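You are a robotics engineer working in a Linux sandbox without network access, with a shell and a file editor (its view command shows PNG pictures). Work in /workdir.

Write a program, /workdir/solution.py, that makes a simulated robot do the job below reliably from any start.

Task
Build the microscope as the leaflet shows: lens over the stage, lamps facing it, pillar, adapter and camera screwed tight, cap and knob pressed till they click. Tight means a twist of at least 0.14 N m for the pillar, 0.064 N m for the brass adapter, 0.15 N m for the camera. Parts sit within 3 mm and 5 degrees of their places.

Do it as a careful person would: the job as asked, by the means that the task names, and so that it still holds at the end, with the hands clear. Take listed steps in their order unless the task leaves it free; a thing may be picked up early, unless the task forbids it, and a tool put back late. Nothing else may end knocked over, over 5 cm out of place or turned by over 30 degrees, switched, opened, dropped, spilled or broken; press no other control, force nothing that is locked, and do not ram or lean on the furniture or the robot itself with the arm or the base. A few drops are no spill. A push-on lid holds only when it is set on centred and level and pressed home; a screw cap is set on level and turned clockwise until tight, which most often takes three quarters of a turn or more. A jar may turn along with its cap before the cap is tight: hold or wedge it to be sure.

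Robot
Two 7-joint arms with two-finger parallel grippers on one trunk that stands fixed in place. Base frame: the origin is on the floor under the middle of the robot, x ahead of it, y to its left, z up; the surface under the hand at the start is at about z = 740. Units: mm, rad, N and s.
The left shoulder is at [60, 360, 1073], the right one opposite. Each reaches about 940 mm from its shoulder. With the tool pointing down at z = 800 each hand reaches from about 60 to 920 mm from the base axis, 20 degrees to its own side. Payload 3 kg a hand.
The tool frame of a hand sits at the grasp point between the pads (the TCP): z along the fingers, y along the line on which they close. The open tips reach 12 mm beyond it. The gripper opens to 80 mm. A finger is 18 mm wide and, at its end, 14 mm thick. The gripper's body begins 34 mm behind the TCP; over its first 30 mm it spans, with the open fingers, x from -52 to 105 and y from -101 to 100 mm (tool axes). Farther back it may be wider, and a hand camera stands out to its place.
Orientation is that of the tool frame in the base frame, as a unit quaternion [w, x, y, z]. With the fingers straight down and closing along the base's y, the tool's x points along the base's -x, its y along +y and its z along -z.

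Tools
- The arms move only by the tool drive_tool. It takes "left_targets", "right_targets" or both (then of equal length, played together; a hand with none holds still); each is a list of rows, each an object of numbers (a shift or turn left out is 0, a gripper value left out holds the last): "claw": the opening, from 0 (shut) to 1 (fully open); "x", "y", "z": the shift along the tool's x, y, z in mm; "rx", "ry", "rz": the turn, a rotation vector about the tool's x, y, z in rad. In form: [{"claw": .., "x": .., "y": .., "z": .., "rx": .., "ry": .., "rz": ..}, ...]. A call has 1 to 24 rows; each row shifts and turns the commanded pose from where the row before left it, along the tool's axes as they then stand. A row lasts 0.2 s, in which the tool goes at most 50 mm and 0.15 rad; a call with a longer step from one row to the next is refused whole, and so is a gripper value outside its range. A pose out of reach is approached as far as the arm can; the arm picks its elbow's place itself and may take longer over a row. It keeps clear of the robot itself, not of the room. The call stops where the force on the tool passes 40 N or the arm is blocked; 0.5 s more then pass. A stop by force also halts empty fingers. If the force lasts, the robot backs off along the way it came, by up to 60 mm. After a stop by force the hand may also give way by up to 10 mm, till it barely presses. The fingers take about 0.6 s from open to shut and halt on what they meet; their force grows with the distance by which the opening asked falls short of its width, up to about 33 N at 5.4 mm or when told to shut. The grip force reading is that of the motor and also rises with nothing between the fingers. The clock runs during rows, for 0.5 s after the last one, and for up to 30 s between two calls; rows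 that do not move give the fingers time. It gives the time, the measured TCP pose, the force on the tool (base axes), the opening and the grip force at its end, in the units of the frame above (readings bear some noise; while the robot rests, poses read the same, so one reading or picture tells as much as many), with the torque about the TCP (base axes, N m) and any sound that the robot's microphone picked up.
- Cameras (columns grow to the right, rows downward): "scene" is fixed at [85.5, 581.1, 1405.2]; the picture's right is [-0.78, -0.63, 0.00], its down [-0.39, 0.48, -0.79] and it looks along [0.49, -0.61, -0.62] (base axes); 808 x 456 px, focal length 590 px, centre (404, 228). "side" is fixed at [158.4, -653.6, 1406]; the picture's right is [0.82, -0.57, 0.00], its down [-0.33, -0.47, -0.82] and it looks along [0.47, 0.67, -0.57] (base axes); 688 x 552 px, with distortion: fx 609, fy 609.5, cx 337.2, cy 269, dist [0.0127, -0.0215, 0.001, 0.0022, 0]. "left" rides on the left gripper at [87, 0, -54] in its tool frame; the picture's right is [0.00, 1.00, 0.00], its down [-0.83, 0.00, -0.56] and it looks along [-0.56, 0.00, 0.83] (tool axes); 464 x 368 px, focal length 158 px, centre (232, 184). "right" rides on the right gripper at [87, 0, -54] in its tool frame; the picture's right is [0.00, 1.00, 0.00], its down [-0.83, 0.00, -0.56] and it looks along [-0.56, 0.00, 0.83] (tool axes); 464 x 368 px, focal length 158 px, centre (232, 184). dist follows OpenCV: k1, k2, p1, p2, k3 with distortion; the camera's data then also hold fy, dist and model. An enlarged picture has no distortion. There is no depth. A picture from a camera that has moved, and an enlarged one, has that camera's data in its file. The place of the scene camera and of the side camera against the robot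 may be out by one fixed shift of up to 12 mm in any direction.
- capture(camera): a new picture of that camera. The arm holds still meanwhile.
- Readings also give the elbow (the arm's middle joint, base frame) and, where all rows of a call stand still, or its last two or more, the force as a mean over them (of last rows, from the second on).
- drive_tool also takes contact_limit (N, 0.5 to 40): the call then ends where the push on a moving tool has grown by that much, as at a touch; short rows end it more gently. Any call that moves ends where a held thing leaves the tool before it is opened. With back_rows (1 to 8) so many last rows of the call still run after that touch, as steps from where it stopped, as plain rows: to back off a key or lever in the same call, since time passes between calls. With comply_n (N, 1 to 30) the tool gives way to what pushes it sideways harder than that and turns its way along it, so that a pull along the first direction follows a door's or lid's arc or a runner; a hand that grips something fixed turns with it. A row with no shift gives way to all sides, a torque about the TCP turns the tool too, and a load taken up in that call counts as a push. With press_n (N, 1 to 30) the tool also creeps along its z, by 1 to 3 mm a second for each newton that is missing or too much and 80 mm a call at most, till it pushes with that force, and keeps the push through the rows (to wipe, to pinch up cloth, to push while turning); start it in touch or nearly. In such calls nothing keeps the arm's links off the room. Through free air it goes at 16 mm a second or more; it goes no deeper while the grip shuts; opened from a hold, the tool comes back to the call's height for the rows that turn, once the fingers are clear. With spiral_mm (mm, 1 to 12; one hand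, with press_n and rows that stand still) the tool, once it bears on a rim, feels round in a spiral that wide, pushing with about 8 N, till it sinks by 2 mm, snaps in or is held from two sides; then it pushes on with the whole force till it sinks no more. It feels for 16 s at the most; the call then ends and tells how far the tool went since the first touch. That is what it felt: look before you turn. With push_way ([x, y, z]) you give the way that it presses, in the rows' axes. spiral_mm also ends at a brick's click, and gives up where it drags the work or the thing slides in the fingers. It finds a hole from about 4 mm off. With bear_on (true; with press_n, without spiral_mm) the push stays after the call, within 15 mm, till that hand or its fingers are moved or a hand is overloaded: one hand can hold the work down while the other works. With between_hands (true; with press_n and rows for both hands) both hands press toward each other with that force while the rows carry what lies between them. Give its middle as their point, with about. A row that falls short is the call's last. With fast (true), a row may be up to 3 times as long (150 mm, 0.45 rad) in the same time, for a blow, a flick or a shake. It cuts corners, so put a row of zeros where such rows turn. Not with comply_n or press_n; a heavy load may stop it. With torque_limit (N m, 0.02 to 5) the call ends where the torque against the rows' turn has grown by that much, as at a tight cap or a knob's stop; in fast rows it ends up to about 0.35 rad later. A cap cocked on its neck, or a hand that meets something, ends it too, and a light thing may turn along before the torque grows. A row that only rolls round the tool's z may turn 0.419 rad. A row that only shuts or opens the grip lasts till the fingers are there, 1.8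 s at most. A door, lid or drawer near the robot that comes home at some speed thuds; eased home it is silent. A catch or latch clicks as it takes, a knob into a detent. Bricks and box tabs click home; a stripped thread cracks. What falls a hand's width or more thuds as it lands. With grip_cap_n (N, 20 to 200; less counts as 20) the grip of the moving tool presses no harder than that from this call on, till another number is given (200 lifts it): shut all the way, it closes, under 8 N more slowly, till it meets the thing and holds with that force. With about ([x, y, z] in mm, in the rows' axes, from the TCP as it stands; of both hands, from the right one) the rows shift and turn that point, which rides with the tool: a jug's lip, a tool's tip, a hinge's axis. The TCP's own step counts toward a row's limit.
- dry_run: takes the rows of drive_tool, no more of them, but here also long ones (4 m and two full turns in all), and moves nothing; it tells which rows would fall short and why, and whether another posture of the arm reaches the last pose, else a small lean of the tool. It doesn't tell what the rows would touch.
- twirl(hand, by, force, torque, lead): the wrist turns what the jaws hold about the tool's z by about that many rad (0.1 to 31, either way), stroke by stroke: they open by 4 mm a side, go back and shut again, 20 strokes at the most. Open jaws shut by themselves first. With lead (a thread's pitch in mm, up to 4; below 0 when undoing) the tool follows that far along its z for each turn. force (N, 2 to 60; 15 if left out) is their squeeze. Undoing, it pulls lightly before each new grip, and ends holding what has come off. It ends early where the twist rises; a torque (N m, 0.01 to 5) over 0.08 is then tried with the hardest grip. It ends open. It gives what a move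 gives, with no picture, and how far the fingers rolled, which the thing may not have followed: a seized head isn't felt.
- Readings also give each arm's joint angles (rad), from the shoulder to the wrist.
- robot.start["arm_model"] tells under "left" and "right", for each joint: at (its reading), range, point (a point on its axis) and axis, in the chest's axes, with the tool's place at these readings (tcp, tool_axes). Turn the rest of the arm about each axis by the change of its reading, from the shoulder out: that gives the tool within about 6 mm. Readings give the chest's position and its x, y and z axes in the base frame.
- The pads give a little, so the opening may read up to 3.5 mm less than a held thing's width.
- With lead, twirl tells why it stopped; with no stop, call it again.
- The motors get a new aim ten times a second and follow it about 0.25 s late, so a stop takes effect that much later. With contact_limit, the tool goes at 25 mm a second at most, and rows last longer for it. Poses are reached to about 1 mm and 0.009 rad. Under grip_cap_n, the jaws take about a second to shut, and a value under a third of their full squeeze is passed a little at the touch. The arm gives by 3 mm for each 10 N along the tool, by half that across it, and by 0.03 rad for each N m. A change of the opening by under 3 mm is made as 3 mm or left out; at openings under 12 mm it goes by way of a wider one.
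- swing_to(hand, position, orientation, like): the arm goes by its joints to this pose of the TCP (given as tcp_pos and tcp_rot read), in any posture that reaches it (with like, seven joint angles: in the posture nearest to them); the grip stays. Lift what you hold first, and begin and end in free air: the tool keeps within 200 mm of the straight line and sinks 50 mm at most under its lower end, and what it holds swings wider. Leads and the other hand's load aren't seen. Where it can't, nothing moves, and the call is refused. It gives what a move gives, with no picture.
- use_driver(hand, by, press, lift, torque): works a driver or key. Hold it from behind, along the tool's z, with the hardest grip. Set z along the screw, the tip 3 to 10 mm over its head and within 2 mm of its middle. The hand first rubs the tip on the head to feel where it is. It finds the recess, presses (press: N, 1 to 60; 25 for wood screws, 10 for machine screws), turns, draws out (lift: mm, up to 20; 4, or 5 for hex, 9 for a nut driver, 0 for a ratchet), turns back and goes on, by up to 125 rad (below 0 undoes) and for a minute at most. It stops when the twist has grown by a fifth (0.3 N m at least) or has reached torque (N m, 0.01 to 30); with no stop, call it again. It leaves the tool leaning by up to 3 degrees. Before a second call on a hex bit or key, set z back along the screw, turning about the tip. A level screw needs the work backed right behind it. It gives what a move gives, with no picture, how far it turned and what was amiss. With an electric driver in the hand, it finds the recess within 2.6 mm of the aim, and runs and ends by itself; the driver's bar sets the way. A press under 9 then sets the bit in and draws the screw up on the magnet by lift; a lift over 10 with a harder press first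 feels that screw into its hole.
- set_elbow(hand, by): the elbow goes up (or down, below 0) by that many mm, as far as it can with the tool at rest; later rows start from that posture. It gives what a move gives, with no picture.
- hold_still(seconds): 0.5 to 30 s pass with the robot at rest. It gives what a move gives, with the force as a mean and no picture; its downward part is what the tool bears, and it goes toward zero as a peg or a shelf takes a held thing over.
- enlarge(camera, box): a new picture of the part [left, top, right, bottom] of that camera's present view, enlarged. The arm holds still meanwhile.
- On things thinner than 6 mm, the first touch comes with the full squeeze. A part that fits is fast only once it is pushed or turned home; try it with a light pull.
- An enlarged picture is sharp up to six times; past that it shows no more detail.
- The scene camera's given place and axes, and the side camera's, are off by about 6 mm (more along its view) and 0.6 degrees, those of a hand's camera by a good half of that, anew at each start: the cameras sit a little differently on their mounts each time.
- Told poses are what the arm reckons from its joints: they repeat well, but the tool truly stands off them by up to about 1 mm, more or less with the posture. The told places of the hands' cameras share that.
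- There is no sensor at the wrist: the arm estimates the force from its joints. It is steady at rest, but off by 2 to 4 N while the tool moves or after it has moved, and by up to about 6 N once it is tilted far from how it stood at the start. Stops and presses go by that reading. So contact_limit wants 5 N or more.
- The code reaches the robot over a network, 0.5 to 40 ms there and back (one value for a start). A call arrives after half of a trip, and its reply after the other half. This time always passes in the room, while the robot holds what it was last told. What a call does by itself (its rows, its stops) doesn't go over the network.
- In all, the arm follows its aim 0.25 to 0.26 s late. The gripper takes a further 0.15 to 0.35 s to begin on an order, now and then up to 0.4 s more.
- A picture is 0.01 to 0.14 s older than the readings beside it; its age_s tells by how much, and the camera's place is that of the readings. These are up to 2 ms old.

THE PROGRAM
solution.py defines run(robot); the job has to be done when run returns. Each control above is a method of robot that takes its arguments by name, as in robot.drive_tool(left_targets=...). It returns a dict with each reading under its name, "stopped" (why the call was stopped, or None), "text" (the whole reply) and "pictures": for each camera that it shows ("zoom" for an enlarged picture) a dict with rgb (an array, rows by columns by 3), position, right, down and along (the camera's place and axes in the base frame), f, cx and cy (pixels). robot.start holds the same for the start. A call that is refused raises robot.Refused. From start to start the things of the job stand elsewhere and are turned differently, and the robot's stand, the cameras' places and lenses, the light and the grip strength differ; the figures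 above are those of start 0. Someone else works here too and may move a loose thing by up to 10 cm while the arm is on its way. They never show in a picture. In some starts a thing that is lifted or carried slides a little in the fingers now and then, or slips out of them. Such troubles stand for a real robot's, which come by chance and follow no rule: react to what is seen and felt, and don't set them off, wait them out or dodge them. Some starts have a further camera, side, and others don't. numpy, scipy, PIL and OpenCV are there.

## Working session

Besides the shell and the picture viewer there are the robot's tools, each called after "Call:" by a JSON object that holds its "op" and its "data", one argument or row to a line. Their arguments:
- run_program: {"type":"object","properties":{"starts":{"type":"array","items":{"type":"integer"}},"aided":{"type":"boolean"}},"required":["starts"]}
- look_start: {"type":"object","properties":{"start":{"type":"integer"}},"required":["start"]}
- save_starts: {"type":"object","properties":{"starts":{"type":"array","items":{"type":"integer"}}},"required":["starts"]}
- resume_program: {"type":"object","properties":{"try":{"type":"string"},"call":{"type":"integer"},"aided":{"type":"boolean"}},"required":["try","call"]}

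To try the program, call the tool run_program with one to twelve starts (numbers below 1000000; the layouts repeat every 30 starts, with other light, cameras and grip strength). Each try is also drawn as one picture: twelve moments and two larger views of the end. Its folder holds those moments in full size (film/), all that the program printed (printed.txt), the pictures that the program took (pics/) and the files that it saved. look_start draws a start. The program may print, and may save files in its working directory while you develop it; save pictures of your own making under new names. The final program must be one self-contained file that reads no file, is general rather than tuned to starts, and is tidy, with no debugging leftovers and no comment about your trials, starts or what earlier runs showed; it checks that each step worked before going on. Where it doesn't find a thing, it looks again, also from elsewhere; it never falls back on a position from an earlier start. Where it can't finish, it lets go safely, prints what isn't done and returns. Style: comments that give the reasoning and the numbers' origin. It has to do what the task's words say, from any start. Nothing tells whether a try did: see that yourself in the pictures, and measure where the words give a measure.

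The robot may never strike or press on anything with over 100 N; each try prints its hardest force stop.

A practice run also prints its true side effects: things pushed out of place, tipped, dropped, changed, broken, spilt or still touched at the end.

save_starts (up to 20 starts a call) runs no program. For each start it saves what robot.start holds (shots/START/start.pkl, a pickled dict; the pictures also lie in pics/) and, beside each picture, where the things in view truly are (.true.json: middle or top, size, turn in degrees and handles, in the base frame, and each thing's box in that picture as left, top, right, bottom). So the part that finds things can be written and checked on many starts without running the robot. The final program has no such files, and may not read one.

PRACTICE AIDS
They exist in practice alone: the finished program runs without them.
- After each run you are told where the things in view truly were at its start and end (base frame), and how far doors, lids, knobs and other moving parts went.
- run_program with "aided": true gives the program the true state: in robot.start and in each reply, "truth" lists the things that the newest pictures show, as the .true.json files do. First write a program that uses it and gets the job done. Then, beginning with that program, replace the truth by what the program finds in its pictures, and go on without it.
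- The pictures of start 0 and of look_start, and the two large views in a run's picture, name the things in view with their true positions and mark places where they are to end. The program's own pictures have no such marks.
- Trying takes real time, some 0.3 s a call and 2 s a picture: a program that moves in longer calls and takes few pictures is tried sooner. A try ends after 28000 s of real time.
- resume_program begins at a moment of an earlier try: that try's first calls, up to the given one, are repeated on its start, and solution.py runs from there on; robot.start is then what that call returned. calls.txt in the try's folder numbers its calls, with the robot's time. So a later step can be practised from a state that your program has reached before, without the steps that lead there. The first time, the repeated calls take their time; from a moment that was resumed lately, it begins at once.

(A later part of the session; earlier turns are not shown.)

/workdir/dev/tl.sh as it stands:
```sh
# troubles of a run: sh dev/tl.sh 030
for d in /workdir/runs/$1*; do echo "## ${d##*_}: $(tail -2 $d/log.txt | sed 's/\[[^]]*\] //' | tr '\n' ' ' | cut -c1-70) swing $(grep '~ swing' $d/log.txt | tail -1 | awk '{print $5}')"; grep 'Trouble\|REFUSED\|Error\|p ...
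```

Call:
{"op": "run_program", "data": {
  "starts": [270,300,266,251,253,254,255,256,257,259,260,263]
}}

```text
start 270: the program ran to its end; ended at 2018 s after 1495 calls; force stops 0; side effects: none; picture: runs/048_start270/film.png
truly, at the start (base frame, mm): stage disc middle [493.0, 125.0, 761.0], turned -90.0 degrees; lamp middle [750.0, -30.0, 756.0], turned 151.0 degrees; lamp middle [717.0, -376.0, 770.0], turned -69.0 degrees; height sleeve middle [651.0, 178.0, 783.0], turned 28.0 degrees; focus arm middle [569.0, 309.0, 763.0], turned -122.0 degrees; zoom lens middle [727.0, -149.0, 784.0], turned -32.0 degrees; dimmer knob middle [580.0, 208.0, 756.0], turned 83.0 degrees; pillar middle [693.0, 115.0, 837.0], turned -90.0 degrees; pillar cap middle [749.0, -231.0, 753.0], turned -122.0 degrees; brass adapter middle [689.0, -262.0, 766.0], turned 28.0 degrees; camera middle [469.0, -83.0, 771.0], turned 75.0 degrees; microscope foot middle [608.0, -15.0, 764.0], turned -90.0 degrees; white charging lead middle [717.0, -410.0, 742.0]; microscope work board middle [593.0, -15.0, 751.0], turned -90.0 degrees; small flat plug middle [816.0, -384.0, 744.0], turned -90.0 degrees; microscope leaflet middle [918.0, -105.0, 873.0], turned -88.0 degrees
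truly, at the end (base frame, mm): stage disc middle [585.0, -14.0, 765.0], turned -49.0 degrees; lamp middle [586.0, 39.0, 796.0], turned -91.0 degrees; lamp middle [584.0, -66.0, 796.0], turned 89.0 degrees; height sleeve middle [675.0, -15.0, 803.0], turned 40.0 degrees; focus arm middle [626.0, -14.0, 854.0], turned -92.0 degrees; zoom lens middle [585.0, -13.0, 833.0], turned 35.0 degrees; dimmer knob middle [538.0, 41.0, 775.0], turned -126.0 degrees; pillar middle [675.0, -15.0, 857.0], turned -71.0 degrees; pillar cap middle [675.0, -15.0, 945.0], turned -146.0 degrees; brass adapter middle [584.0, -12.0, 881.0], turned 122.0 degrees; camera middle [582.0, -12.0, 917.0], turned 29.0 degrees

start 300: the program ran to its end; ended at 1827 s after 1345 calls; force stops 2, the hardest at 40 N; side effects: none; picture: runs/048_start300/film.png
truly, at the start (base frame, mm): stage disc middle [493.0, 125.0, 761.0], turned -90.0 degrees; lamp middle [750.0, -30.0, 756.0], turned 151.0 degrees; lamp middle [717.0, -376.0, 770.0], turned -69.0 degrees; height sleeve middle [651.0, 178.0, 783.0], turned 28.0 degrees; focus arm middle [569.0, 309.0, 763.0], turned -122.0 degrees; zoom lens middle [727.0, -149.0, 784.0], turned -32.0 degrees; dimmer knob middle [580.0, 208.0, 756.0], turned 83.0 degrees; pillar middle [693.0, 115.0, 837.0], turned -90.0 degrees; pillar cap middle [749.0, -231.0, 753.0], turned -122.0 degrees; brass adapter middle [689.0, -262.0, 766.0], turned 28.0 degrees; camera middle [469.0, -83.0, 771.0], turned 75.0 degrees; microscope foot middle [608.0, -15.0, 764.0], turned -90.0 degrees; microscope work board middle [593.0, -15.0, 751.0], turned -90.0 degrees; white charging lead middle [717.0, -410.0, 742.0]
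truly, at the end (base frame, mm): stage disc middle [585.0, -14.0, 765.0], turned -137.0 degrees; lamp middle [585.0, 38.0, 796.0], turned -90.0 degrees; lamp middle [585.0, -66.0, 796.0], turned 90.0 degrees; height sleeve middle [675.0, -14.0, 803.0], turned 29.0 degrees; focus arm middle [626.0, -13.0, 854.0], turned -91.0 degrees; zoom lens middle [586.0, -12.0, 833.0], turned 160.0 degrees; dimmer knob middle [537.0, 40.0, 775.0], turned -136.0 degrees; pillar middle [675.0, -14.0, 857.0], turned -16.0 degrees; pillar cap middle [675.0, -14.0, 945.0], turned -127.0 degrees; brass adapter middle [585.0, -13.0, 882.0], turned -156.0 degrees; camera middle [583.0, -13.0, 917.0], turned 30.0 degrees

start 266: the program ran to its end; ended at 2259 s after 1689 calls; force stops 0; side effects: none; picture: runs/048_start266/film.png
truly, at the start (base frame, mm): stage disc middle [493.0, 175.0, 761.0], turned -90.0 degrees; lamp middle [526.0, -75.0, 757.0], turned 38.0 degrees; lamp middle [442.0, -242.0, 757.0], turned -85.0 degrees; height sleeve middle [799.0, 276.0, 758.0], turned -84.0 degrees; focus arm middle [641.0, 338.0, 765.0], turned -149.0 degrees; zoom lens middle [707.0, -83.0, 784.0], turned -81.0 degrees; dimmer knob middle [475.0, 365.0, 751.0], turned -170.0 degrees; pillar middle [693.0, 165.0, 837.0], turned -90.0 degrees; pillar cap middle [668.0, -182.0, 755.0], turned -113.0 degrees; brass adapter middle [761.0, -224.0, 762.0], turned 79.0 degrees; camera middle [432.0, 43.0, 768.0], turned 57.0 degrees; microscope foot middle [608.0, 35.0, 764.0], turned -90.0 degrees; microscope work board middle [593.0, 35.0, 751.0], turned -90.0 degrees; white charging lead middle [717.0, -360.0, 742.0]; small flat plug middle [816.0, -334.0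, 744.0], turned -90.0 degrees; black charging lead middle [718.0, -484.0, 742.0]
truly, at the end (base frame, mm): stage disc middle [583.0, 35.0, 765.0], turned -141.0 degrees; lamp middle [583.0, 87.0, 796.0], turned -90.0 degrees; lamp middle [583.0, -17.0, 796.0], turned 90.0 degrees; height sleeve middle [673.0, 34.0, 803.0], turned -39.0 degrees; focus arm middle [625.0, 35.0, 854.0], turned -90.0 degrees; zoom lens middle [584.0, 35.0, 833.0], turned 38.0 degrees; dimmer knob middle [535.0, 89.0, 775.0], turned -168.0 degrees; pillar middle [673.0, 35.0, 857.0], turned 78.0 degrees; pillar cap middle [673.0, 35.0, 945.0], turned -142.0 degrees; brass adapter middle [583.0, 35.0, 882.0], turned -106.0 degrees; camera middle [582.0, 35.0, 917.0], turned 34.0 degrees

start 251: the program ran to its end; ended at 2373 s after 1663 calls; force stops 2, the hardest at 40 N; side effects: none; picture: runs/048_start251/film.png
truly, at the start (base frame, mm): stage disc middle [543.0, 125.0, 761.0], turned -90.0 degrees; lamp middle [663.0, -132.0, 757.0], turned 17.0 degrees; lamp middle [769.0, -353.0, 770.0], turned -43.0 degrees; height sleeve middle [739.0, 279.0, 783.0], turned -174.0 degrees; focus arm middle [629.0, 200.0, 765.0], turned -90.0 degrees; zoom lens middle [734.0, -190.0, 784.0], turned -19.0 degrees; dimmer knob middle [548.0, 291.0, 756.0], turned 146.0 degrees; pillar middle [743.0, 115.0, 837.0], turned -90.0 degrees; pillar cap middle [763.0, -269.0, 755.0], turned -178.0 degrees; brass adapter middle [831.0, -311.0, 758.0], turned -120.0 degrees; camera middle [520.0, 32.0, 771.0], turned 28.0 degrees; microscope foot middle [658.0, -15.0, 764.0], turned -90.0 degrees; microscope work board middle [643.0, -15.0, 751.0], turned -90.0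 degrees; white charging lead middle [767.0, -410.0, 742.0]
truly, at the end (base frame, mm): stage disc middle [634.0, -14.0, 765.0], turned -145.0 degrees; lamp middle [634.0, 38.0, 796.0], turned -90.0 degrees; lamp middle [634.0, -66.0, 796.0], turned 90.0 degrees; height sleeve middle [723.0, -15.0, 803.0], turned -159.0 degrees; focus arm middle [675.0, -15.0, 854.0], turned -90.0 degrees; zoom lens middle [634.0, -15.0, 833.0], turned 76.0 degrees; dimmer knob middle [586.0, 40.0, 775.0], turned -44.0 degrees; pillar middle [724.0, -15.0, 857.0], turned -22.0 degrees; pillar cap middle [724.0, -15.0, 945.0], turned -148.0 degrees; brass adapter middle [632.0, -15.0, 881.0], turned 19.0 degrees; camera middle [631.0, -15.0, 916.0], turned -66.0 degrees

start 253: the program ran to its end; ended at 2032 s after 1466 calls; force stops 2, the hardest at 40 N; side effects: none; picture: runs/048_start253/film.png
truly, at the start (base frame, mm): stage disc middle [493.0, 175.0, 761.0], turned -90.0 degrees; lamp middle [757.0, -77.0, 753.0], turned -70.0 degrees; lamp middle [688.0, -244.0, 757.0], turned 65.0 degrees; height sleeve middle [775.0, 268.0, 775.0], turned -82.0 degrees; focus arm middle [627.0, 275.0, 765.0], turned 110.0 degrees; zoom lens middle [640.0, -89.0, 784.0], turned 123.0 degrees; dimmer knob middle [446.0, 255.0, 756.0], turned 154.0 degrees; pillar middle [693.0, 165.0, 837.0], turned -90.0 degrees; pillar cap middle [779.0, -268.0, 747.0], turned 19.0 degrees; brass adapter middle [698.0, -198.0, 766.0], turned -102.0 degrees; camera middle [547.0, -119.0, 771.0], turned -27.0 degrees; microscope foot middle [608.0, 35.0, 764.0], turned -90.0 degrees; microscope work board middle [593.0, 35.0, 751.0], turned -90.0 degrees; white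 charging lead middle [717.0, -360.0, 742.0]; small flat plug middle [816.0, -334.0, 744.0], turned -90.0 degrees; black charging lead middle [718.0, -484.0, 742.0]
truly, at the end (base frame, mm): stage disc middle [582.0, 35.0, 765.0], turned -44.0 degrees; lamp middle [582.0, 87.0, 796.0], turned -90.0 degrees; lamp middle [582.0, -17.0, 796.0], turned 90.0 degrees; height sleeve middle [672.0, 35.0, 803.0], turned -116.0 degrees; focus arm middle [623.0, 35.0, 854.0], turned -90.0 degrees; zoom lens middle [583.0, 35.0, 833.0], turned -79.0 degrees; dimmer knob middle [534.0, 89.0, 775.0], turned -114.0 degrees; pillar middle [672.0, 35.0, 857.0], turned -8.0 degrees; pillar cap middle [672.0, 35.0, 945.0], turned 16.0 degrees; brass adapter middle [581.0, 35.0, 882.0], turned 64.0 degrees; camera middle [580.0, 35.0, 917.0], turned -149.0 degrees

start 254: the program ran to its end; ended at 1897 s after 1369 calls; force stops 1, the hardest at 40 N; side effects: none; picture: runs/048_start254/film.png
truly, at the start (base frame, mm): stage disc middle [493.0, 125.0, 761.0], turned -90.0 degrees; lamp middle [547.0, -158.0, 757.0], turned 64.0 degrees; lamp middle [471.0, -245.0, 757.0], turned 11.0 degrees; height sleeve middle [793.0, 264.0, 758.0], turned 91.0 degrees; focus arm middle [516.0, 276.0, 765.0], turned 10.0 degrees; zoom lens middle [718.0, -152.0, 784.0], turned -11.0 degrees; dimmer knob middle [630.0, 256.0, 756.0], turned -43.0 degrees; pillar middle [693.0, 115.0, 837.0], turned -90.0 degrees; pillar cap middle [748.0, -275.0, 753.0], turned -175.0 degrees; brass adapter middle [677.0, -313.0, 766.0], turned 106.0 degrees; camera middle [467.0, -65.0, 771.0], turned 117.0 degrees; microscope foot middle [608.0, -15.0, 764.0], turned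 -90.0 degrees; microscope work board middle [593.0, -15.0, 751.0], turned -90.0 degrees; white charging lead middle [717.0, -410.0, 742.0]; microscope leaflet middle [923.0, -65.0, 873.0], turned -88.0 degrees; small flat plug middle [816.0, -384.0, 744.0], turned -90.0 degrees
truly, at the end (base frame, mm): stage disc middle [582.0, -15.0, 765.0], turned -39.0 degrees; lamp middle [583.0, 37.0, 796.0], turned -90.0 degrees; lamp middle [582.0, -67.0, 796.0], turned 90.0 degrees; height sleeve middle [673.0, -15.0, 803.0], turned 162.0 degrees; focus arm middle [624.0, -15.0, 854.0], turned -89.0 degrees; zoom lens middle [584.0, -16.0, 833.0], turned 150.0 degrees; dimmer knob middle [535.0, 39.0, 775.0], turned 126.0 degrees; pillar middle [673.0, -15.0, 857.0], turned -22.0 degrees; pillar cap middle [672.0, -15.0, 945.0], turned -176.0 degrees; brass adapter middle [582.0, -16.0, 881.0], turned -24.0 degrees; camera middle [581.0, -16.0, 916.0], turned 67.0 degrees

start 255: the program ran to its end; ended at 1772 s after 1332 calls; force stops 0; side effects: none; picture: runs/048_start255/film.png
truly, at the start (base frame, mm): stage disc middle [393.0, 175.0, 761.0], turned -90.0 degrees; lamp middle [327.0, 113.0, 753.0], turned -163.0 degrees; lamp middle [337.0, -202.0, 770.0], turned -34.0 degrees; height sleeve middle [641.0, 319.0, 783.0], turned -105.0 degrees; focus arm middle [530.0, 364.0, 763.0], turned -173.0 degrees; zoom lens middle [352.0, -26.0, 784.0], turned 83.0 degrees; dimmer knob middle [417.0, 284.0, 756.0], turned -90.0 degrees; pillar middle [593.0, 165.0, 837.0], turned -90.0 degrees; pillar cap middle [596.0, -201.0, 755.0], turned -93.0 degrees; brass adapter middle [595.0, -288.0, 762.0], turned -76.0 degrees; camera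 middle [611.0, -134.0, 771.0], turned 115.0 degrees; microscope foot middle [508.0, 35.0, 764.0], turned -90.0 degrees; white charging lead middle [617.0, -360.0, 742.0]; microscope work board middle [493.0, 35.0, 751.0], turned -90.0 degrees; microscope leaflet middle [817.0, 134.0, 873.0], turned -91.0 degrees; small flat plug middle [716.0, -334.0, 744.0], turned -90.0 degrees
truly, at the end (base frame, mm): stage disc middle [482.0, 35.0, 765.0], turned -45.0 degrees; lamp middle [482.0, 88.0, 796.0], turned -92.0 degrees; lamp middle [482.0, -16.0, 796.0], turned 90.0 degrees; height sleeve middle [573.0, 35.0, 803.0], turned -136.0 degrees; focus arm middle [524.0, 36.0, 854.0], turned -90.0 degrees; zoom lens middle [483.0, 36.0, 833.0], turned -129.0 degrees; dimmer knob middle [435.0, 90.0, 775.0], turned -140.0 degrees; pillar middle [573.0, 35.0, 857.0], turned -14.0 degrees; pillar cap middle [573.0, 35.0, 945.0], turned -137.0 degrees; brass adapter middle [482.0, 36.0, 882.0], turned 149.0 degrees; camera middle [481.0, 36.0, 917.0], turned 39.0 degrees

start 256: the program ran to its end; ended at 1973 s after 1430 calls; force stops 0; side effects: none; picture: runs/048_start256/film.png
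truly, at the start (base frame, mm): stage disc middle [493.0, 175.0, 761.0], turned -90.0 degrees; lamp middle [461.0, 38.0, 757.0], turned 74.0 degrees; lamp middle [436.0, -191.0, 770.0], turned 54.0 degrees; height sleeve middle [777.0, 265.0, 775.0], turned -40.0 degrees; focus arm middle [580.0, 250.0, 765.0], turned -90.0 degrees; zoom lens middle [688.0, -116.0, 784.0], turned 85.0 degrees; dimmer knob middle [469.0, 362.0, 751.0], turned -1.0 degrees; pillar middle [693.0, 165.0, 837.0], turned -90.0 degrees; pillar cap middle [670.0, -198.0, 755.0], turned 158.0 degrees; brass adapter middle [781.0, -227.0, 757.0], turned -97.0 degrees; camera middle [550.0, -91.0, 771.0], turned -47.0 degrees; microscope foot middle [608.0, 35.0, 764.0], turned -90.0 degrees; microscope work board middle [593.0, 35.0, 751.0], turned -90.0 degrees; white charging lead middle [717.0, -360.0, 742.0]; small flat plug middle [816.0, -334.0, 744.0], turned -90.0 degrees; wide plug middle [817.0, -386.0, 744.0], turned -90.0 degrees
truly, at the end (base frame, mm): stage disc middle [581.0, 35.0, 765.0], turned -140.0 degrees; lamp middle [580.0, 87.0, 796.0], turned -90.0 degrees; lamp middle [581.0, -18.0, 796.0], turned 91.0 degrees; height sleeve middle [671.0, 35.0, 803.0], turned -70.0 degrees; focus arm middle [622.0, 36.0, 854.0], turned -90.0 degrees; zoom lens middle [581.0, 35.0, 833.0], turned -114.0 degrees; dimmer knob middle [532.0, 89.0, 775.0], turned -165.0 degrees; pillar middle [671.0, 35.0, 857.0], turned -4.0 degrees; pillar cap middle [671.0, 35.0, 945.0], turned 126.0 degrees; brass adapter middle [580.0, 36.0, 882.0], turned 15.0 degrees; camera middle [579.0, 36.0, 917.0], turned -153.0 degrees

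start 257: the program ran to its end; ended at 1779 s after 1349 calls; force stops 1, the hardest at 40 N; side effects: none; picture: runs/048_start257/film.png
truly, at the start (base frame, mm): stage disc middle [493.0, 175.0, 761.0], turned -90.0 degrees; lamp middle [419.0, -85.0, 751.0], turned -77.0 degrees; lamp middle [751.0, -166.0, 770.0], turned 96.0 degrees; height sleeve middle [653.0, 227.0, 783.0], turned -63.0 degrees; focus arm middle [627.0, 306.0, 765.0], turned -85.0 degrees; zoom lens middle [460.0, 40.0, 784.0], turned 157.0 degrees; dimmer knob middle [527.0, 299.0, 756.0], turned 148.0 degrees; pillar middle [693.0, 165.0, 837.0], turned -90.0 degrees; pillar cap middle [719.0, -295.0, 747.0], turned 70.0 degrees; brass adapter middle [673.0, -182.0, 766.0], turned -96.0 degrees; camera middle [613.0, -99.0, 771.0], turned 51.0 degrees; microscope foot middle [608.0, 35.0, 764.0], turned -90.0 degrees; microscope work board middle [593.0, 35.0, 751.0], turned -90.0 degrees; white charging lead middle [717.0, -360.0, 742.0]; small flat plug middle [816.0, -334.0, 744.0], turned -90.0 degrees; wide plug middle [817.0, -386.0, 744.0], turned -90.0 degrees
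truly, at the end (base frame, mm): stage disc middle [583.0, 35.0, 765.0], turned -154.0 degrees; lamp middle [583.0, 88.0, 796.0], turned -90.0 degrees; lamp middle [583.0, -17.0, 796.0], turned 90.0 degrees; height sleeve middle [674.0, 35.0, 803.0], turned -138.0 degrees; focus arm middle [625.0, 36.0, 854.0], turned -91.0 degrees; zoom lens middle [584.0, 36.0, 833.0], turned -56.0 degrees; dimmer knob middle [535.0, 89.0, 775.0], turned -48.0 degrees; pillar middle [673.0, 35.0, 857.0], turned -8.0 degrees; pillar cap middle [673.0, 35.0, 945.0], turned 164.0 degrees; brass adapter middle [582.0, 37.0, 882.0], turned 95.0 degrees; camera middle [581.0, 37.0, 917.0], turned -3.0 degrees

start 259: the program ran to its end; ended at 1775 s after 1317 calls; force stops 2, the hardest at 40 N; side effects: none; picture: runs/048_start259/film.png
truly, at the start (base frame, mm): stage disc middle [493.0, 75.0, 761.0], turned -90.0 degrees; lamp middle [442.0, -175.0, 757.0], turned 125.0 degrees; lamp middle [476.0, -315.0, 757.0], turned -99.0 degrees; height sleeve middle [704.0, 167.0, 783.0], turned 171.0 degrees; focus arm middle [575.0, 185.0, 765.0], turned -4.0 degrees; zoom lens middle [457.0, -20.0, 784.0], turned -115.0 degrees; dimmer knob middle [467.0, 258.0, 752.0], turned -5.0 degrees; pillar middle [693.0, 65.0, 837.0], turned -90.0 degrees; pillar cap middle [783.0, -320.0, 747.0], turned 79.0 degrees; brass adapter middle [765.0, -266.0, 758.0], turned -96.0 degrees; camera middle [634.0, -195.0, 771.0], turned -89.0 degrees; microscope foot middle [608.0, -65.0, 764.0], turned -90.0 degrees; microscope work board middle [593.0, -65.0, 751.0], turned -90.0 degrees; white charging lead middle [717.0, -460.0, 742.0]; small flat plug middle [816.0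, -434.0, 744.0], turned -90.0 degrees; microscope leaflet middle [897.0, -65.0, 873.0], turned -90.0 degrees
truly, at the end (base frame, mm): stage disc middle [584.0, -65.0, 765.0], turned -62.0 degrees; lamp middle [585.0, -13.0, 796.0], turned -91.0 degrees; lamp middle [584.0, -117.0, 796.0], turned 90.0 degrees; height sleeve middle [675.0, -65.0, 803.0], turned 153.0 degrees; focus arm middle [626.0, -65.0, 854.0], turned -91.0 degrees; zoom lens middle [585.0, -64.0, 833.0], turned 34.0 degrees; dimmer knob middle [537.0, -11.0, 775.0], turned 90.0 degrees; pillar middle [674.0, -65.0, 857.0], turned -13.0 degrees; pillar cap middle [674.0, -65.0, 945.0], turned 7.0 degrees; brass adapter middle [584.0, -64.0, 882.0], turned 90.0 degrees; camera middle [583.0, -65.0, 917.0], turned 118.0 degrees

start 260: the program ran to its end; ended at 1987 s after 1472 calls; force stops 1, the hardest at 40 N; side effects: none; picture: runs/048_start260/film.png
truly, at the start (base frame, mm): stage disc middle [493.0, 225.0, 761.0], turned -90.0 degrees; lamp middle [753.0, 105.0, 755.0], turned 47.0 degrees; lamp middle [460.0, -201.0, 757.0], turned 49.0 degrees; height sleeve middle [648.0, 379.0, 783.0], turned 90.0 degrees; focus arm middle [464.0, 347.0, 765.0], turned 119.0 degrees; zoom lens middle [693.0, -45.0, 784.0], turned -90.0 degrees; dimmer knob middle [585.0, 384.0, 756.0], turned -137.0 degrees; pillar middle [693.0, 215.0, 837.0], turned -90.0 degrees; pillar cap middle [456.0, -136.0, 755.0], turned 120.0 degrees; brass adapter middle [726.0, -206.0, 766.0], turned -174.0 degrees; camera middle [471.0, 63.0, 771.0], turned 165.0 degrees; microscope foot middle [608.0, 85.0, 764.0], turned -90.0 degrees; microscope work board middle [593.0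, 85.0, 751.0], turned -90.0 degrees
truly, at the end (base frame, mm): stage disc middle [582.0, 84.0, 765.0], turned -45.0 degrees; lamp middle [582.0, 137.0, 796.0], turned -90.0 degrees; lamp middle [582.0, 32.0, 796.0], turned 89.0 degrees; height sleeve middle [672.0, 84.0, 803.0], turned 104.0 degrees; focus arm middle [623.0, 85.0, 854.0], turned -91.0 degrees; zoom lens middle [582.0, 85.0, 833.0], turned 29.0 degrees; dimmer knob middle [534.0, 139.0, 775.0], turned 179.0 degrees; pillar middle [672.0, 84.0, 857.0], turned -12.0 degrees; pillar cap middle [672.0, 84.0, 945.0], turned 110.0 degrees; brass adapter middle [581.0, 85.0, 882.0], turned 41.0 degrees; camera middle [580.0, 85.0, 917.0], turned 129.0 degrees

start 263: the program ran to its end; ended at 1905 s after 1393 calls; force stops 2, the hardest at 40 N; side effects: none; picture: runs/048_start263/film.png
truly, at the start (base frame, mm): stage disc middle [493.0, 125.0, 761.0], turned -90.0 degrees; lamp middle [530.0, -136.0, 757.0], turned 23.0 degrees; lamp middle [660.0, -329.0, 756.0], turned -30.0 degrees; height sleeve middle [664.0, 272.0, 783.0], turned 139.0 degrees; focus arm middle [579.0, 200.0, 765.0], turned -90.0 degrees; zoom lens middle [446.0, -192.0, 784.0], turned 172.0 degrees; dimmer knob middle [431.0, 221.0, 752.0], turned 110.0 degrees; pillar middle [693.0, 115.0, 837.0], turned -90.0 degrees; pillar cap middle [738.0, -305.0, 755.0], turned -64.0 degrees; brass adapter middle [769.0, -236.0, 758.0], turned 174.0 degrees; camera middle [606.0, -134.0, 771.0], turned -27.0 degrees; microscope foot middle [608.0, -15.0, 764.0], turned -90.0 degrees; microscope work board middle [593.0, -15.0, 751.0], turned -90.0 degrees; microscope leaflet middle [933.0,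 77.0, 873.0], turned -87.0 degrees; white charging lead middle [717.0, -410.0, 742.0]
truly, at the end (base frame, mm): stage disc middle [584.0, -15.0, 765.0], turned -52.0 degrees; lamp middle [584.0, 38.0, 796.0], turned -90.0 degrees; lamp middle [584.0, -66.0, 796.0], turned 89.0 degrees; height sleeve middle [674.0, -14.0, 803.0], turned 137.0 degrees; focus arm middle [626.0, -14.0, 854.0], turned -90.0 degrees; zoom lens middle [585.0, -14.0, 833.0], turned -54.0 degrees; dimmer knob middle [536.0, 40.0, 775.0], turned -125.0 degrees; pillar middle [674.0, -14.0, 857.0], turned -21.0 degrees; pillar cap middle [674.0, -14.0, 945.0], turned -66.0 degrees; brass adapter middle [583.0, -14.0, 882.0], turned -13.0 degrees; camera middle [582.0, -14.0, 917.0], turned -161.0 degrees
```

```bash
cd /workdir; cp -r src src_048; awk 'length>120' src/*.py | head; sh dev/tl.sh 048 110 6
```

```text
## start251: The microscope is built. end cpu200  swing 0.8
[147] the lamp is not where it was.
[241] the fingers met something on their way to the lamp.
[320] the fingers met something on their way to the lamp.
[400] the fingers met something on their way to the lamp.
[480] the fingers met something on their way to the lamp.
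[1300] ! r [631.6 -13.9 883.5] F [-1. 1. 2.] w33.1 LIMIT
## start253: The microscope is built. end cpu133  swing -0.0
[320] ! l [530.7 88.1 791.1] F [-2. 0. 2.] w21.1 LIMIT
[320] the left hand ran into something.
[862] ! r [579.3 39.2 889.8] F [-3. -1. -1.] w36.1 LIMIT
[1365] the lens is not over the stage.
## start254: The microscope is built. end cpu122  swing 1.1
[639] ! l [605.3 184.2 900.7] F [ 0. -3. 1.] w0.0 stopped (left hand): the held thing left the tool; the comma
[639] the focus arm slipped out of the left hand.
[1285] ! r [580.2 -17.4 930.6] F [ 1. -1. -0.] w43.8 LIMIT
## start255: The microscope is built. end cpu127  swing -0.5
[258] the knob slipped out of the left hand.
[1264] the lamp is not in its place.
## start256: The microscope is built. end cpu132  swing -1.1
[286] the knob slipped out of the left hand.
[1332] the lens is not over the stage.
## start257: The microscope is built. end cpu119  swing -0.9
[1212] ! r [582.6 38.6 918.7] F [-2. -2. 0.] w43.8 LIMIT
[1249] the lens is not over the stage.
## start259: The microscope is built. end cpu103  swing -0.2
[859] ! r [580.5 -65.4 890.7] F [-2. 1. 0.] w36.4 LIMIT
[975] ! r [581.8 -65.8 888.7] F [-2. 1. 2.] w33.2 LIMIT
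## start260: The microscope is built. end cpu140  swing -0.5
[693] the lens is not over the stage.
[1059] ! r [580.6 85.2 889.4] F [-0. 2. -4.] w35.7 LIMIT
[1376] the lens is not over the stage.
## start263: The microscope is built. end cpu112  swing -0.6
[977] ! r [581.7 -11.2 888.3] F [-0. 2. 3.] w33.0 LIMIT
[999] ! r [582.2 -14.4 888. ] F [-1. 1. 4.] w42.9 LIMIT
[1293] the lens is not over the stage.
## start266: The microscope is built. end cpu175  swing -0.1
[273] REFUSED swing_to it found no way there; nothing moved
[375] the knob has slid in the fingers.
[419] the knob has slid in the fingers.
[563] the pillar slipped out of the left hand.
[595] REFUSED swing_to it found no way there; nothing moved
[952] the lens is not over the stage.
## start270: The microscope is built. end cpu157  swing -1.2
[374] the pillar slipped out of the left hand.
[1335] the lens is not over the stage.
[1394] the lens is not over the stage.
## start300: The microscope is built. end cpu122  swing -1.2
[823] ! r [580.6 -18.1 890.3] F [-0. 1. 1.] w38.0 LIMIT
[1003] ! r [582.4 -17.1 888.5] F [-3. -1. 4.] w32.8 LIMIT
```

```bash
cd /workdir; grep -A25 '===== pillar' runs/048_start270/log.txt | cut -c1-200 | head -60; grep -n 'def screw' -A95 src/*.py | cut -d- -f3- | head -150
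```

```text
[357 t485] ===== pillar cpu81
[364 t494] locate pillar [692.9 115.8 836.4] t0 -> 
[364 t494] take pillar [692.9 115.8 836.4] t0 l tilt0 z156 lean0 yaw-0 o14 c0.0
[369 t503]    ~ glance pillar [-0.7  1.2 -0.3] [-0.2 -0.   0. ] 0.85
[374 t510]    ! l [692.7 117.1 935.8] F [ 0.  0. -0.] w15.8 stopped in row 1 (left hand): the held thing left the tool; the comman 
[374 t510] Trouble: the pillar slipped out of the left hand.
[374 t510] ===== pillar cpu83
[374 t510] survey r
[375 t512]    ! l [689.7 161.6 967.9] F [-0.  2.  0.] w0.0 stopped (left hand): the held thing left the tool; the commanded pose  
[383 t524]    ~ refit foot [ 0.3 -0.6 -0.2] [-0.  0. -0.] 0.83
[383 t524] search_around pillar [692.  117.1 869. ] t0
[402 t548] locate pillar [693.9 134.1 830.9] t13 -> 
[402 t548] take pillar [693.9 134.1 830.9] t13 l tilt0 z156 lean13 yaw5 o14 c0.0
[406 t553]    ~ glance pillar [ 0.3 -0.5  0.1] [-0.1  0.   0. ] 0.79
[414 t561]    ~ check_hold pillar [2.1 2.1 4.8] [-0.2  0.   0. ] 0.83
[414 t561] insert l pillar [695.6 135.2 879.5] t13
[417 t565]    ~ check_hold pillar [-0.4 -0.1 -0.3] [-0.   0.1  0. ] 0.81
[421 t569]    ~ check_hold pillar [-0.8  0.9  0.5] [ 0.2 -0.1  0.7] 0.83
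[422 t569]    ~ refit foot [-0.7  1.6  0.1] [ 0. -0.  0.] 0.88
[424 t572]    ! l [669.8 -14.9 923.9] F [-2.  1. -0.] w24.5 stopped in row 6 (left hand): the force on the tool changed by as much 
[424 t572] lower l pillar [668.4 -12.4 862.1] t0 6.00 -> 1.00
[424 t572] screw l pillar [668.4 -12.4 862.1] t0
[570 t813]    ! l [673.7 -13.9 924.3] F [-1. -1.  2.] w24.5 stopped in row 3 (left hand): the torque grew by the amount asked; the 
[573 t816]    ! l [673.5 -14.2 924.1] F [1. 1. 1.] w24.8 stopped in row 3 (left hand): the torque grew by the amount asked; the 
[576 t818]    ! l [672.9 -14.7 923.3] F [ 1. -2.  2.] w24.5 stopped in row 3 (left hand): the torque grew by the amount asked; the 
[580 t823]    push [11. -3. 13.] [672.3 -14.5 923.4]
[581 t824]    ! l [672.  -14.8 923.1] F [ 2. -1.  1.] w24.8 stopped in row 3 (left hand): the torque grew by the amount asked; the 
[585 t829]    push [12. -3. 13.] [671.3 -14.8 923.2]
[586 t830]    ! l [671.  -14.8 922.8] F [ 1. -2.  1.] w24.8 stopped in row 3 (left hand): the torque grew by the amount asked; the 
[601 t846]    ~ refit foot [3.2 0.9 1.2] [ 0.   0.1 -1.1] 0.60
[601 t846] The pillar is 0.8 mm aside, -0.2 mm above and 0.2 degrees off its seat.
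[601 t846] ===== sleeve cpu91
src/n_insert.py:102:def screw(bench, hand, step):
    """Turn the part on in light strokes till the thread's turns are done, and then tight in short, firm ones.

    The torque reading is rough: one stroke in seven stops without cause, and one in three misses the twist. So the
    signs are counted. Three early stops show the thread's end as well as the number of turns does, and two more,
    from firm strokes, that it is tight."""
    part, (length, turns, force, twist) = step.part, step.thread
    frame = pose(part.pose[:3, 3], step.seat_near(part.pose)[:3, :3])
    axis, whole = frame[:3, 2], turns * 2 * math.pi
    low, high = stroke_ends(hand, frame)
    if high - low < 2 * SHORT:
        raise Trouble(f"there is no room to turn the {part.name}")
    held, yaw, signs, most = inverse(frame) @ hand.pose, 0.0, 0, max(step.turned, whole) + whole
    while signs < 5:
        if step.turned > most:
            raise Trouble(f"the {part.name} does not come tight")
        if yaw - low < SHORT:
            frame, yaw = grip_anew(bench, hand, frame, yaw, low, high)
            held = hand.dock.grip.tool
        signs = max(signs, 3 * (step.turned > whole + 0.5))
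        firm, stop = signs >= 3, None
        with contextlib.suppress(Bump):  # the push and the jolt of a stroke may add up to the robot's limit
            if firm:
                push(hand, axis, force)
            else:
                hand.move(shifted(hand.aim, -axis * GIVE * 5))
            stroke = min(yaw - low, 2 * SHORT if firm else math.pi)
            pivot = pose((hand.aim @ inverse(held))[:3, 3], frame[:3, :3])  # the arm's bend doesn't turn along
            stop = hand.follow(arc(hand, pivot, -stroke, length * stroke / whole), torque_limit=twist if firm else 0.3)
        now = inverse(frame) @ hand.pose @ inverse(held)
        done = wrap(yaw - heading(now[:3, 0]) - 2) + 2
        if stop is not None:
            signs = signs + (firm or done < SHORT) if stop else max(signs - 1, 0)
        if step.turned < whole:
            frame = shifted(frame, -axis * length * done / whole)
        yaw, step.turned = yaw - done, step.turned + max(done, 0.05)
        with contextlib.suppress(Bump):  # unloaded and back on the axis, but no higher than the pads have slid down
            hand.move(frame @ pose(min(now[2, 3], 0) * Z, turn(Z * yaw)) @ held, linger=1)
    step.fast = True


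def grip_anew(bench, hand, frame, yaw, low, high):
    """Let go at that yaw about the frame's z, turn back and take hold again. Gives the new frame and yaw.

    Once let go, a part on the focus arm may swing aside and spin, and the open fingers would sweep it away. So the
    hand goes over it first, and brings it back afterward. Along the arm, only the whole foot can have shifted."""
    part, grip, drift = hand.held, hand.dock.grip, np.zeros(3)
    release_seated(hand, turning_opening(hand))
    if part.model in RIDERS:
        sight_rider(bench, hand, part)
        drift = frame[:3, :2] @ apply(inverse(frame), part.middle)[:2]
        drift *= np.linalg.norm(drift) > 1.5  # less is within the error of one view
    faces = heading((inverse(frame) @ part.pose)[:3, 0])
    start = high if part.model.round else low + SHORT + (faces - low - SHORT) % (math.pi / 2)
    there, turned = shifted(frame, drift), pose(rotation=turn(Z * start)) @ grip.tool
    if drift.any():
        hand.move(shifted(hand.aim, drift))
    hand.follow(arc(hand, there, start - yaw))
    hand.move(there @ turned)
    hand.shut_on(grip.width)
    if not -4.5 < hand.width - grip.width < 3:
        raise Trouble(f"the fingers missed the {part.name}")
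    hand.held, hand.hold = part, inverse(grip.tool)
    if drift.any():
        along = bench.foot.pose[:3, 0]
        frame = shifted(frame, along * (drift @ along))
        hand.move(frame @ turned, step=2)
    return frame, start


def sight_rider(bench, hand, part):
    """Measure a part on the focus arm between the open fingers; the lamps stop it within 15 mm to either side."""
    hand.rig.rest()
    model, before, spread = part.model, part.pose, (2.5, 2.5, 1.5, 0.02, 0.02, 0.06)
    views = [snap(hand, apply(before, model.shell), 25)]
    if fit_edges(part, views, bench.scenery(), spread, (6, 2, *FINE))[0] < SURE + 0.15:
        guesses = [model.changed(before, np.r_[bench.foot.pose[:3, 1] * aside, before[:3, 2] * yaw * DEG])
                   for aside in range(-15, 16, 5) for yaw in ([0] if model.round else range(-45, 45, 15))]
        if bench.best_fit(part, [part.pose] + guesses, views, spread) < 0.8 * SURE:
            part.pose = before
            raise Trouble(f"the {part.name} has swung out of the fingers")
```

```bash
cd /workdir; python3 dev/cl.py 048_start270 422 432 | cut -c1-190; python3 dev/cl.py 048_start270 555 602 | cut -c1-190
```

```text
423 drive l 1 x-1.28 y-0.43 z0.45 | [670.  -15.6 943.3] yaw160 ax [-0.5  0.1] F [ 0. -1. -0.] T-0.14 w24.5  
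424 drive l 6 x0.08 y-0.12 z22.1 conta=8.0 | [669.8 -14.9 923.9] yaw160 ax [-0.4  0.1] F [-2.  1. -0.] T-0.11 w24.5 row  the force on the tool changed b
425 drive l 1 z2 | [669.9 -15.  923.9] yaw160 ax [-0.4  0.1] F [-4.  2.  3.] T-0.13 w24.5  
426 drive l 12 x3.06 y3.5 z0.38 rz1.57 torqu=0.3 | [668.6 -13.4 923.4] yaw70 ax [0.2 0.2] F [12. -0.  1.] T-0.06 w24.5  
427 drive l 2 x-0.42 y0.54 z-1.5 | [668.6 -13.4 923.4] yaw70 ax [0.  0.1] F [10. -2. -2.] T-0.11 w24.5  
428 drive l 3 claw0.92 | [668.7 -13.7 923.7] yaw70 ax [0.  0.1] F [ 3. -1.  1.] T-0.04 w27.7  
429 hold_ l 0  | [668.7 -13.7 923.7] yaw70 ax [0.  0.1] F [ 2. -1.  1.] T-0.04 w27.7  
430 drive l 1 claw0.44 | [668.7 -13.7 923.7] yaw70 ax [0.  0.1] F [ 2. -1.  1.] T-0.03 w34.6  
431 drive l 12 x-2.98 y-2 rz-1.56 | [668.5 -16.  923.8] yaw160 ax [-0.5  0.1] F [2. 0. 0.] T-0.09 w34.6  
432 drive l 1 x0.66 y0.78 z-0.71 | [667.5 -16.4 924.7] yaw161 ax [-0.1  0.6] F [ 0.  1. -1.] T-0.13 w34.6  
555 hold_ l 0  | [673.1 -14.9 923.3] yaw71 ax [0.5 0.1] F [ 1.  0. -0.] T-0.11 w27.4  
556 drive l 1 claw0.44 | [673.1 -14.9 923.3] yaw71 ax [0.5 0.1] F [ 1.  0. -0.] T-0.12 w35.3  
557 drive l 12 x-1.8 y-3.13 rz-1.57 | [676.2 -14.9 924.5] yaw161 ax [-0.3  0.6] F [ 2. -1.  0.] T-0.06 w35.3  
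558 drive l 1  | [676.2 -14.7 924.4] yaw161 ax [-0.4  0.7] F [ 2. -1.  0.] T-0.04 w35.3  
559 drive l 5 claw1.32 | [673.4 -13.6 924.2] yaw161 ax [-0.3  0.6] F [-5.  2.  1.] T-0.10 w24.5  
560 drive l 1 z2 | [673.5 -13.6 924.2] yaw161 ax [-0.3  0.6] F [-10.   5.   5.] T-0.11 w24.5  
561 drive l 12 x1.38 y3.35 z0.38 rz1.57 torqu=0.3 | [673.9 -14.7 923.6] yaw71 ax [ 0.5 -0.1] F [ 4. -6.  4.] T0.18 w24.5  
562 drive l 2 z-2 | [673.9 -14.7 923.6] yaw71 ax [ 0.5 -0.1] F [ 4. -6.  2.] T0.16 w24.5  
563 drive l 3 claw0.92 | [673.9 -14.8 923.6] yaw71 ax [0.5 0. ] F [1. 1. 2.] T-0.10 w27.7  
564 hold_ l 0  | [673.9 -14.8 923.6] yaw71 ax [0.5 0. ] F [1. 1. 2.] T-0.09 w27.7  
565 drive l 1 claw0.44 | [673.9 -14.8 923.6] yaw71 ax [0.5 0. ] F [1. 1. 2.] T-0.09 w34.6  
566 drive l 12 x-1.8 y-3.13 rz-1.57 | [676.8 -14.6 924.4] yaw161 ax [-0.3  0.5] F [ 1. -1.  2.] T-0.09 w34.6  
567 drive l 1  | [676.8 -14.4 924.3] yaw161 ax [-0.5  0.5] F [ 2. -0.  2.] T-0.02 w34.6  
568 drive l 5 claw1.32 | [673.6 -13.5 924.3] yaw161 ax [-0.4  0.3] F [-6.  3.  3.] T-0.05 w24.5  
569 drive l 1 z2 | [673.7 -13.6 924.3] yaw161 ax [-0.4  0.3] F [-10.   6.   6.] T-0.08 w24.5  
570 drive l 12 x1.38 y3.35 z0.38 rz1.57 torqu=0.3 | [673.7 -13.9 924.3] yaw152 ax [-0.2  0.4] F [-1. -1.  2.] T-0.22 w24.5 row  the torque grew by the amount a
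571 drive l 2 x3.71 y3.92 z6.23 | [673.3 -13.9 924.2] yaw152 ax [0.1 0.3] F [11. -1.  9.] T-0.13 w24.5  
572 drive l 1 z2 | [673.2 -13.9 924.2] yaw152 ax [0.1 0.2] F [10.  0. 12.] T-0.18 w24.5  
573 drive l 11 x1.25 y3 z0.34 rz1.41 torqu=0.3 | [673.5 -14.2 924.1] yaw145 ax [0.  0.4] F [1. 1. 1.] T-0.17 w24.8 row  the torque grew by the amount a
574 drive l 2 x3.9 y3.74 z6 | [673.2 -14.2 924.1] yaw145 ax [0.2 0.4] F [12. -0.  8.] T-0.17 w24.8  
575 drive l 1 z2 | [673.1 -14.3 924.1] yaw145 ax [0.4 0.3] F [12.  2. 11.] T-0.17 w24.8  
576 drive l 10 x1.15 y2.77 z0.32 rz1.3 torqu=0.3 | [672.9 -14.7 923.3] yaw135 ax [0.4 0.3] F [ 1. -2.  2.] T-0.28 w24.5 row  the torque grew by the amount a
577 drive l 2 x3.92 y3.31 z5.18 | [672.6 -14.7 923.3] yaw136 ax [0.4 0.3] F [13. -5.  6.] T-0.32 w24.5  
578 drive l 3  | [672.5 -14.7 923.3] yaw136 ax [0.4 0.3] F [13. -5.  6.] T-0.32 w24.5  
579 drive l 4 z3.2 | [672.4 -14.6 923.3] yaw136 ax [0.4 0.3] F [12. -4. 11.] T-0.27 w24.5  
580 drive l 4 x0.06 y0.26 z1.25 | [672.3 -14.5 923.4] yaw136 ax [0.4 0.3] F [11. -3. 13.] T-0.26 w24.5  
581 drive l 5 x0.61 y1.49 z0.17 rz0.7 torqu=0.3 | [672.  -14.8 923.1] yaw130 ax [0.3 0.5] F [ 2. -1.  1.] T-0.13 w24.8 row  the torque grew by the amount a
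582 drive l 2 x3.56 y2.6 z4.99 | [671.5 -14.8 923.3] yaw130 ax [0.4 0.5] F [12. -3.  7.] T-0.17 w24.8  
583 drive l 3  | [671.4 -14.8 923.3] yaw130 ax [0.6 0.5] F [11. -3.  7.] T-0.16 w24.8  
584 drive l 4 z3.2 | [671.4 -14.8 923.2] yaw130 ax [0.6 0.5] F [10. -2. 12.] T-0.13 w24.8  
585 drive l 4 x0.13 y0.46 z1.24 | [671.3 -14.8 923.2] yaw130 ax [0.6 0.3] F [12. -3. 13.] T-0.12 w24.8  
586 drive l 5 x0.61 y1.49 z0.17 rz0.7 torqu=0.3 | [671.  -14.8 922.8] yaw122 ax [0.7 0.4] F [ 1. -2.  1.] T-0.20 w24.8 row  the torque grew by the amount a
587 drive l 2 x3.25 y1.84 z4.66 | [670.8 -14.8 922.7] yaw122 ax [0.7 0.4] F [ 9. -3.  6.] T-0.12 w24.8  
588 drive l 2 x-3.03 y-1.7 z-4.61 | [670.9 -14.9 922.7] yaw122 ax [0.6 0.4] F [ 2. -1.  1.] T-0.07 w24.8  
589 drive l 3 claw0.93 | [671.  -14.9 922.6] yaw122 ax [0.6 0.5] F [ 1. -0.  1.] T-0.03 w28.1  
590 hold_ l 0  | [671.  -14.9 922.6] yaw122 ax [0.6 0.5] F [ 1. -0.  1.] T-0.03 w28.1  
591 drive l 1 claw0.49 | [671.  -14.9 922.6] yaw122 ax [0.6 0.5] F [ 1. -0.  1.] T-0.04 w38.9  
592 drive l 3 z-68 | [669.9 -15.  991.3] yaw122 ax [0.6 0.4] F [1. 2. 1.] T-0.10 w38.9  
593 swing l 0  | [ 606.1  -29.5 1010.3] yaw105 ax [16.5  4.4] F [2. 1. 0.] T-0.12 w38.9  
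594 swing l 0  | [606.1 -29.7 961.1] yaw105 ax [16.5  4.4] F [ 0. -0.  1.] T-0.09 w38.9  
595 hold_ l 0  | [606.2 -29.4 961.1] yaw105 ax [16.3  4.4] F [1. 1. 1.] T-0.09 w38.9  
598 swing l 0  | [669.   51.9 961. ] yaw0 ax [  0.  -16.8] F [ 2. -1.  2.] T-0.11 w38.9  
599 hold_ l 0  | [668.9  51.9 960.8] yaw0 ax [  0.  -16.8] F [ 1. -1.  1.] T-0.13 w38.9  
602 swing l 0  | [648.7 184.5 864. ] yaw0 ax [ 0.1 -0.2] F [ 0. -0.  2.] T-0.08 w38.9  
```

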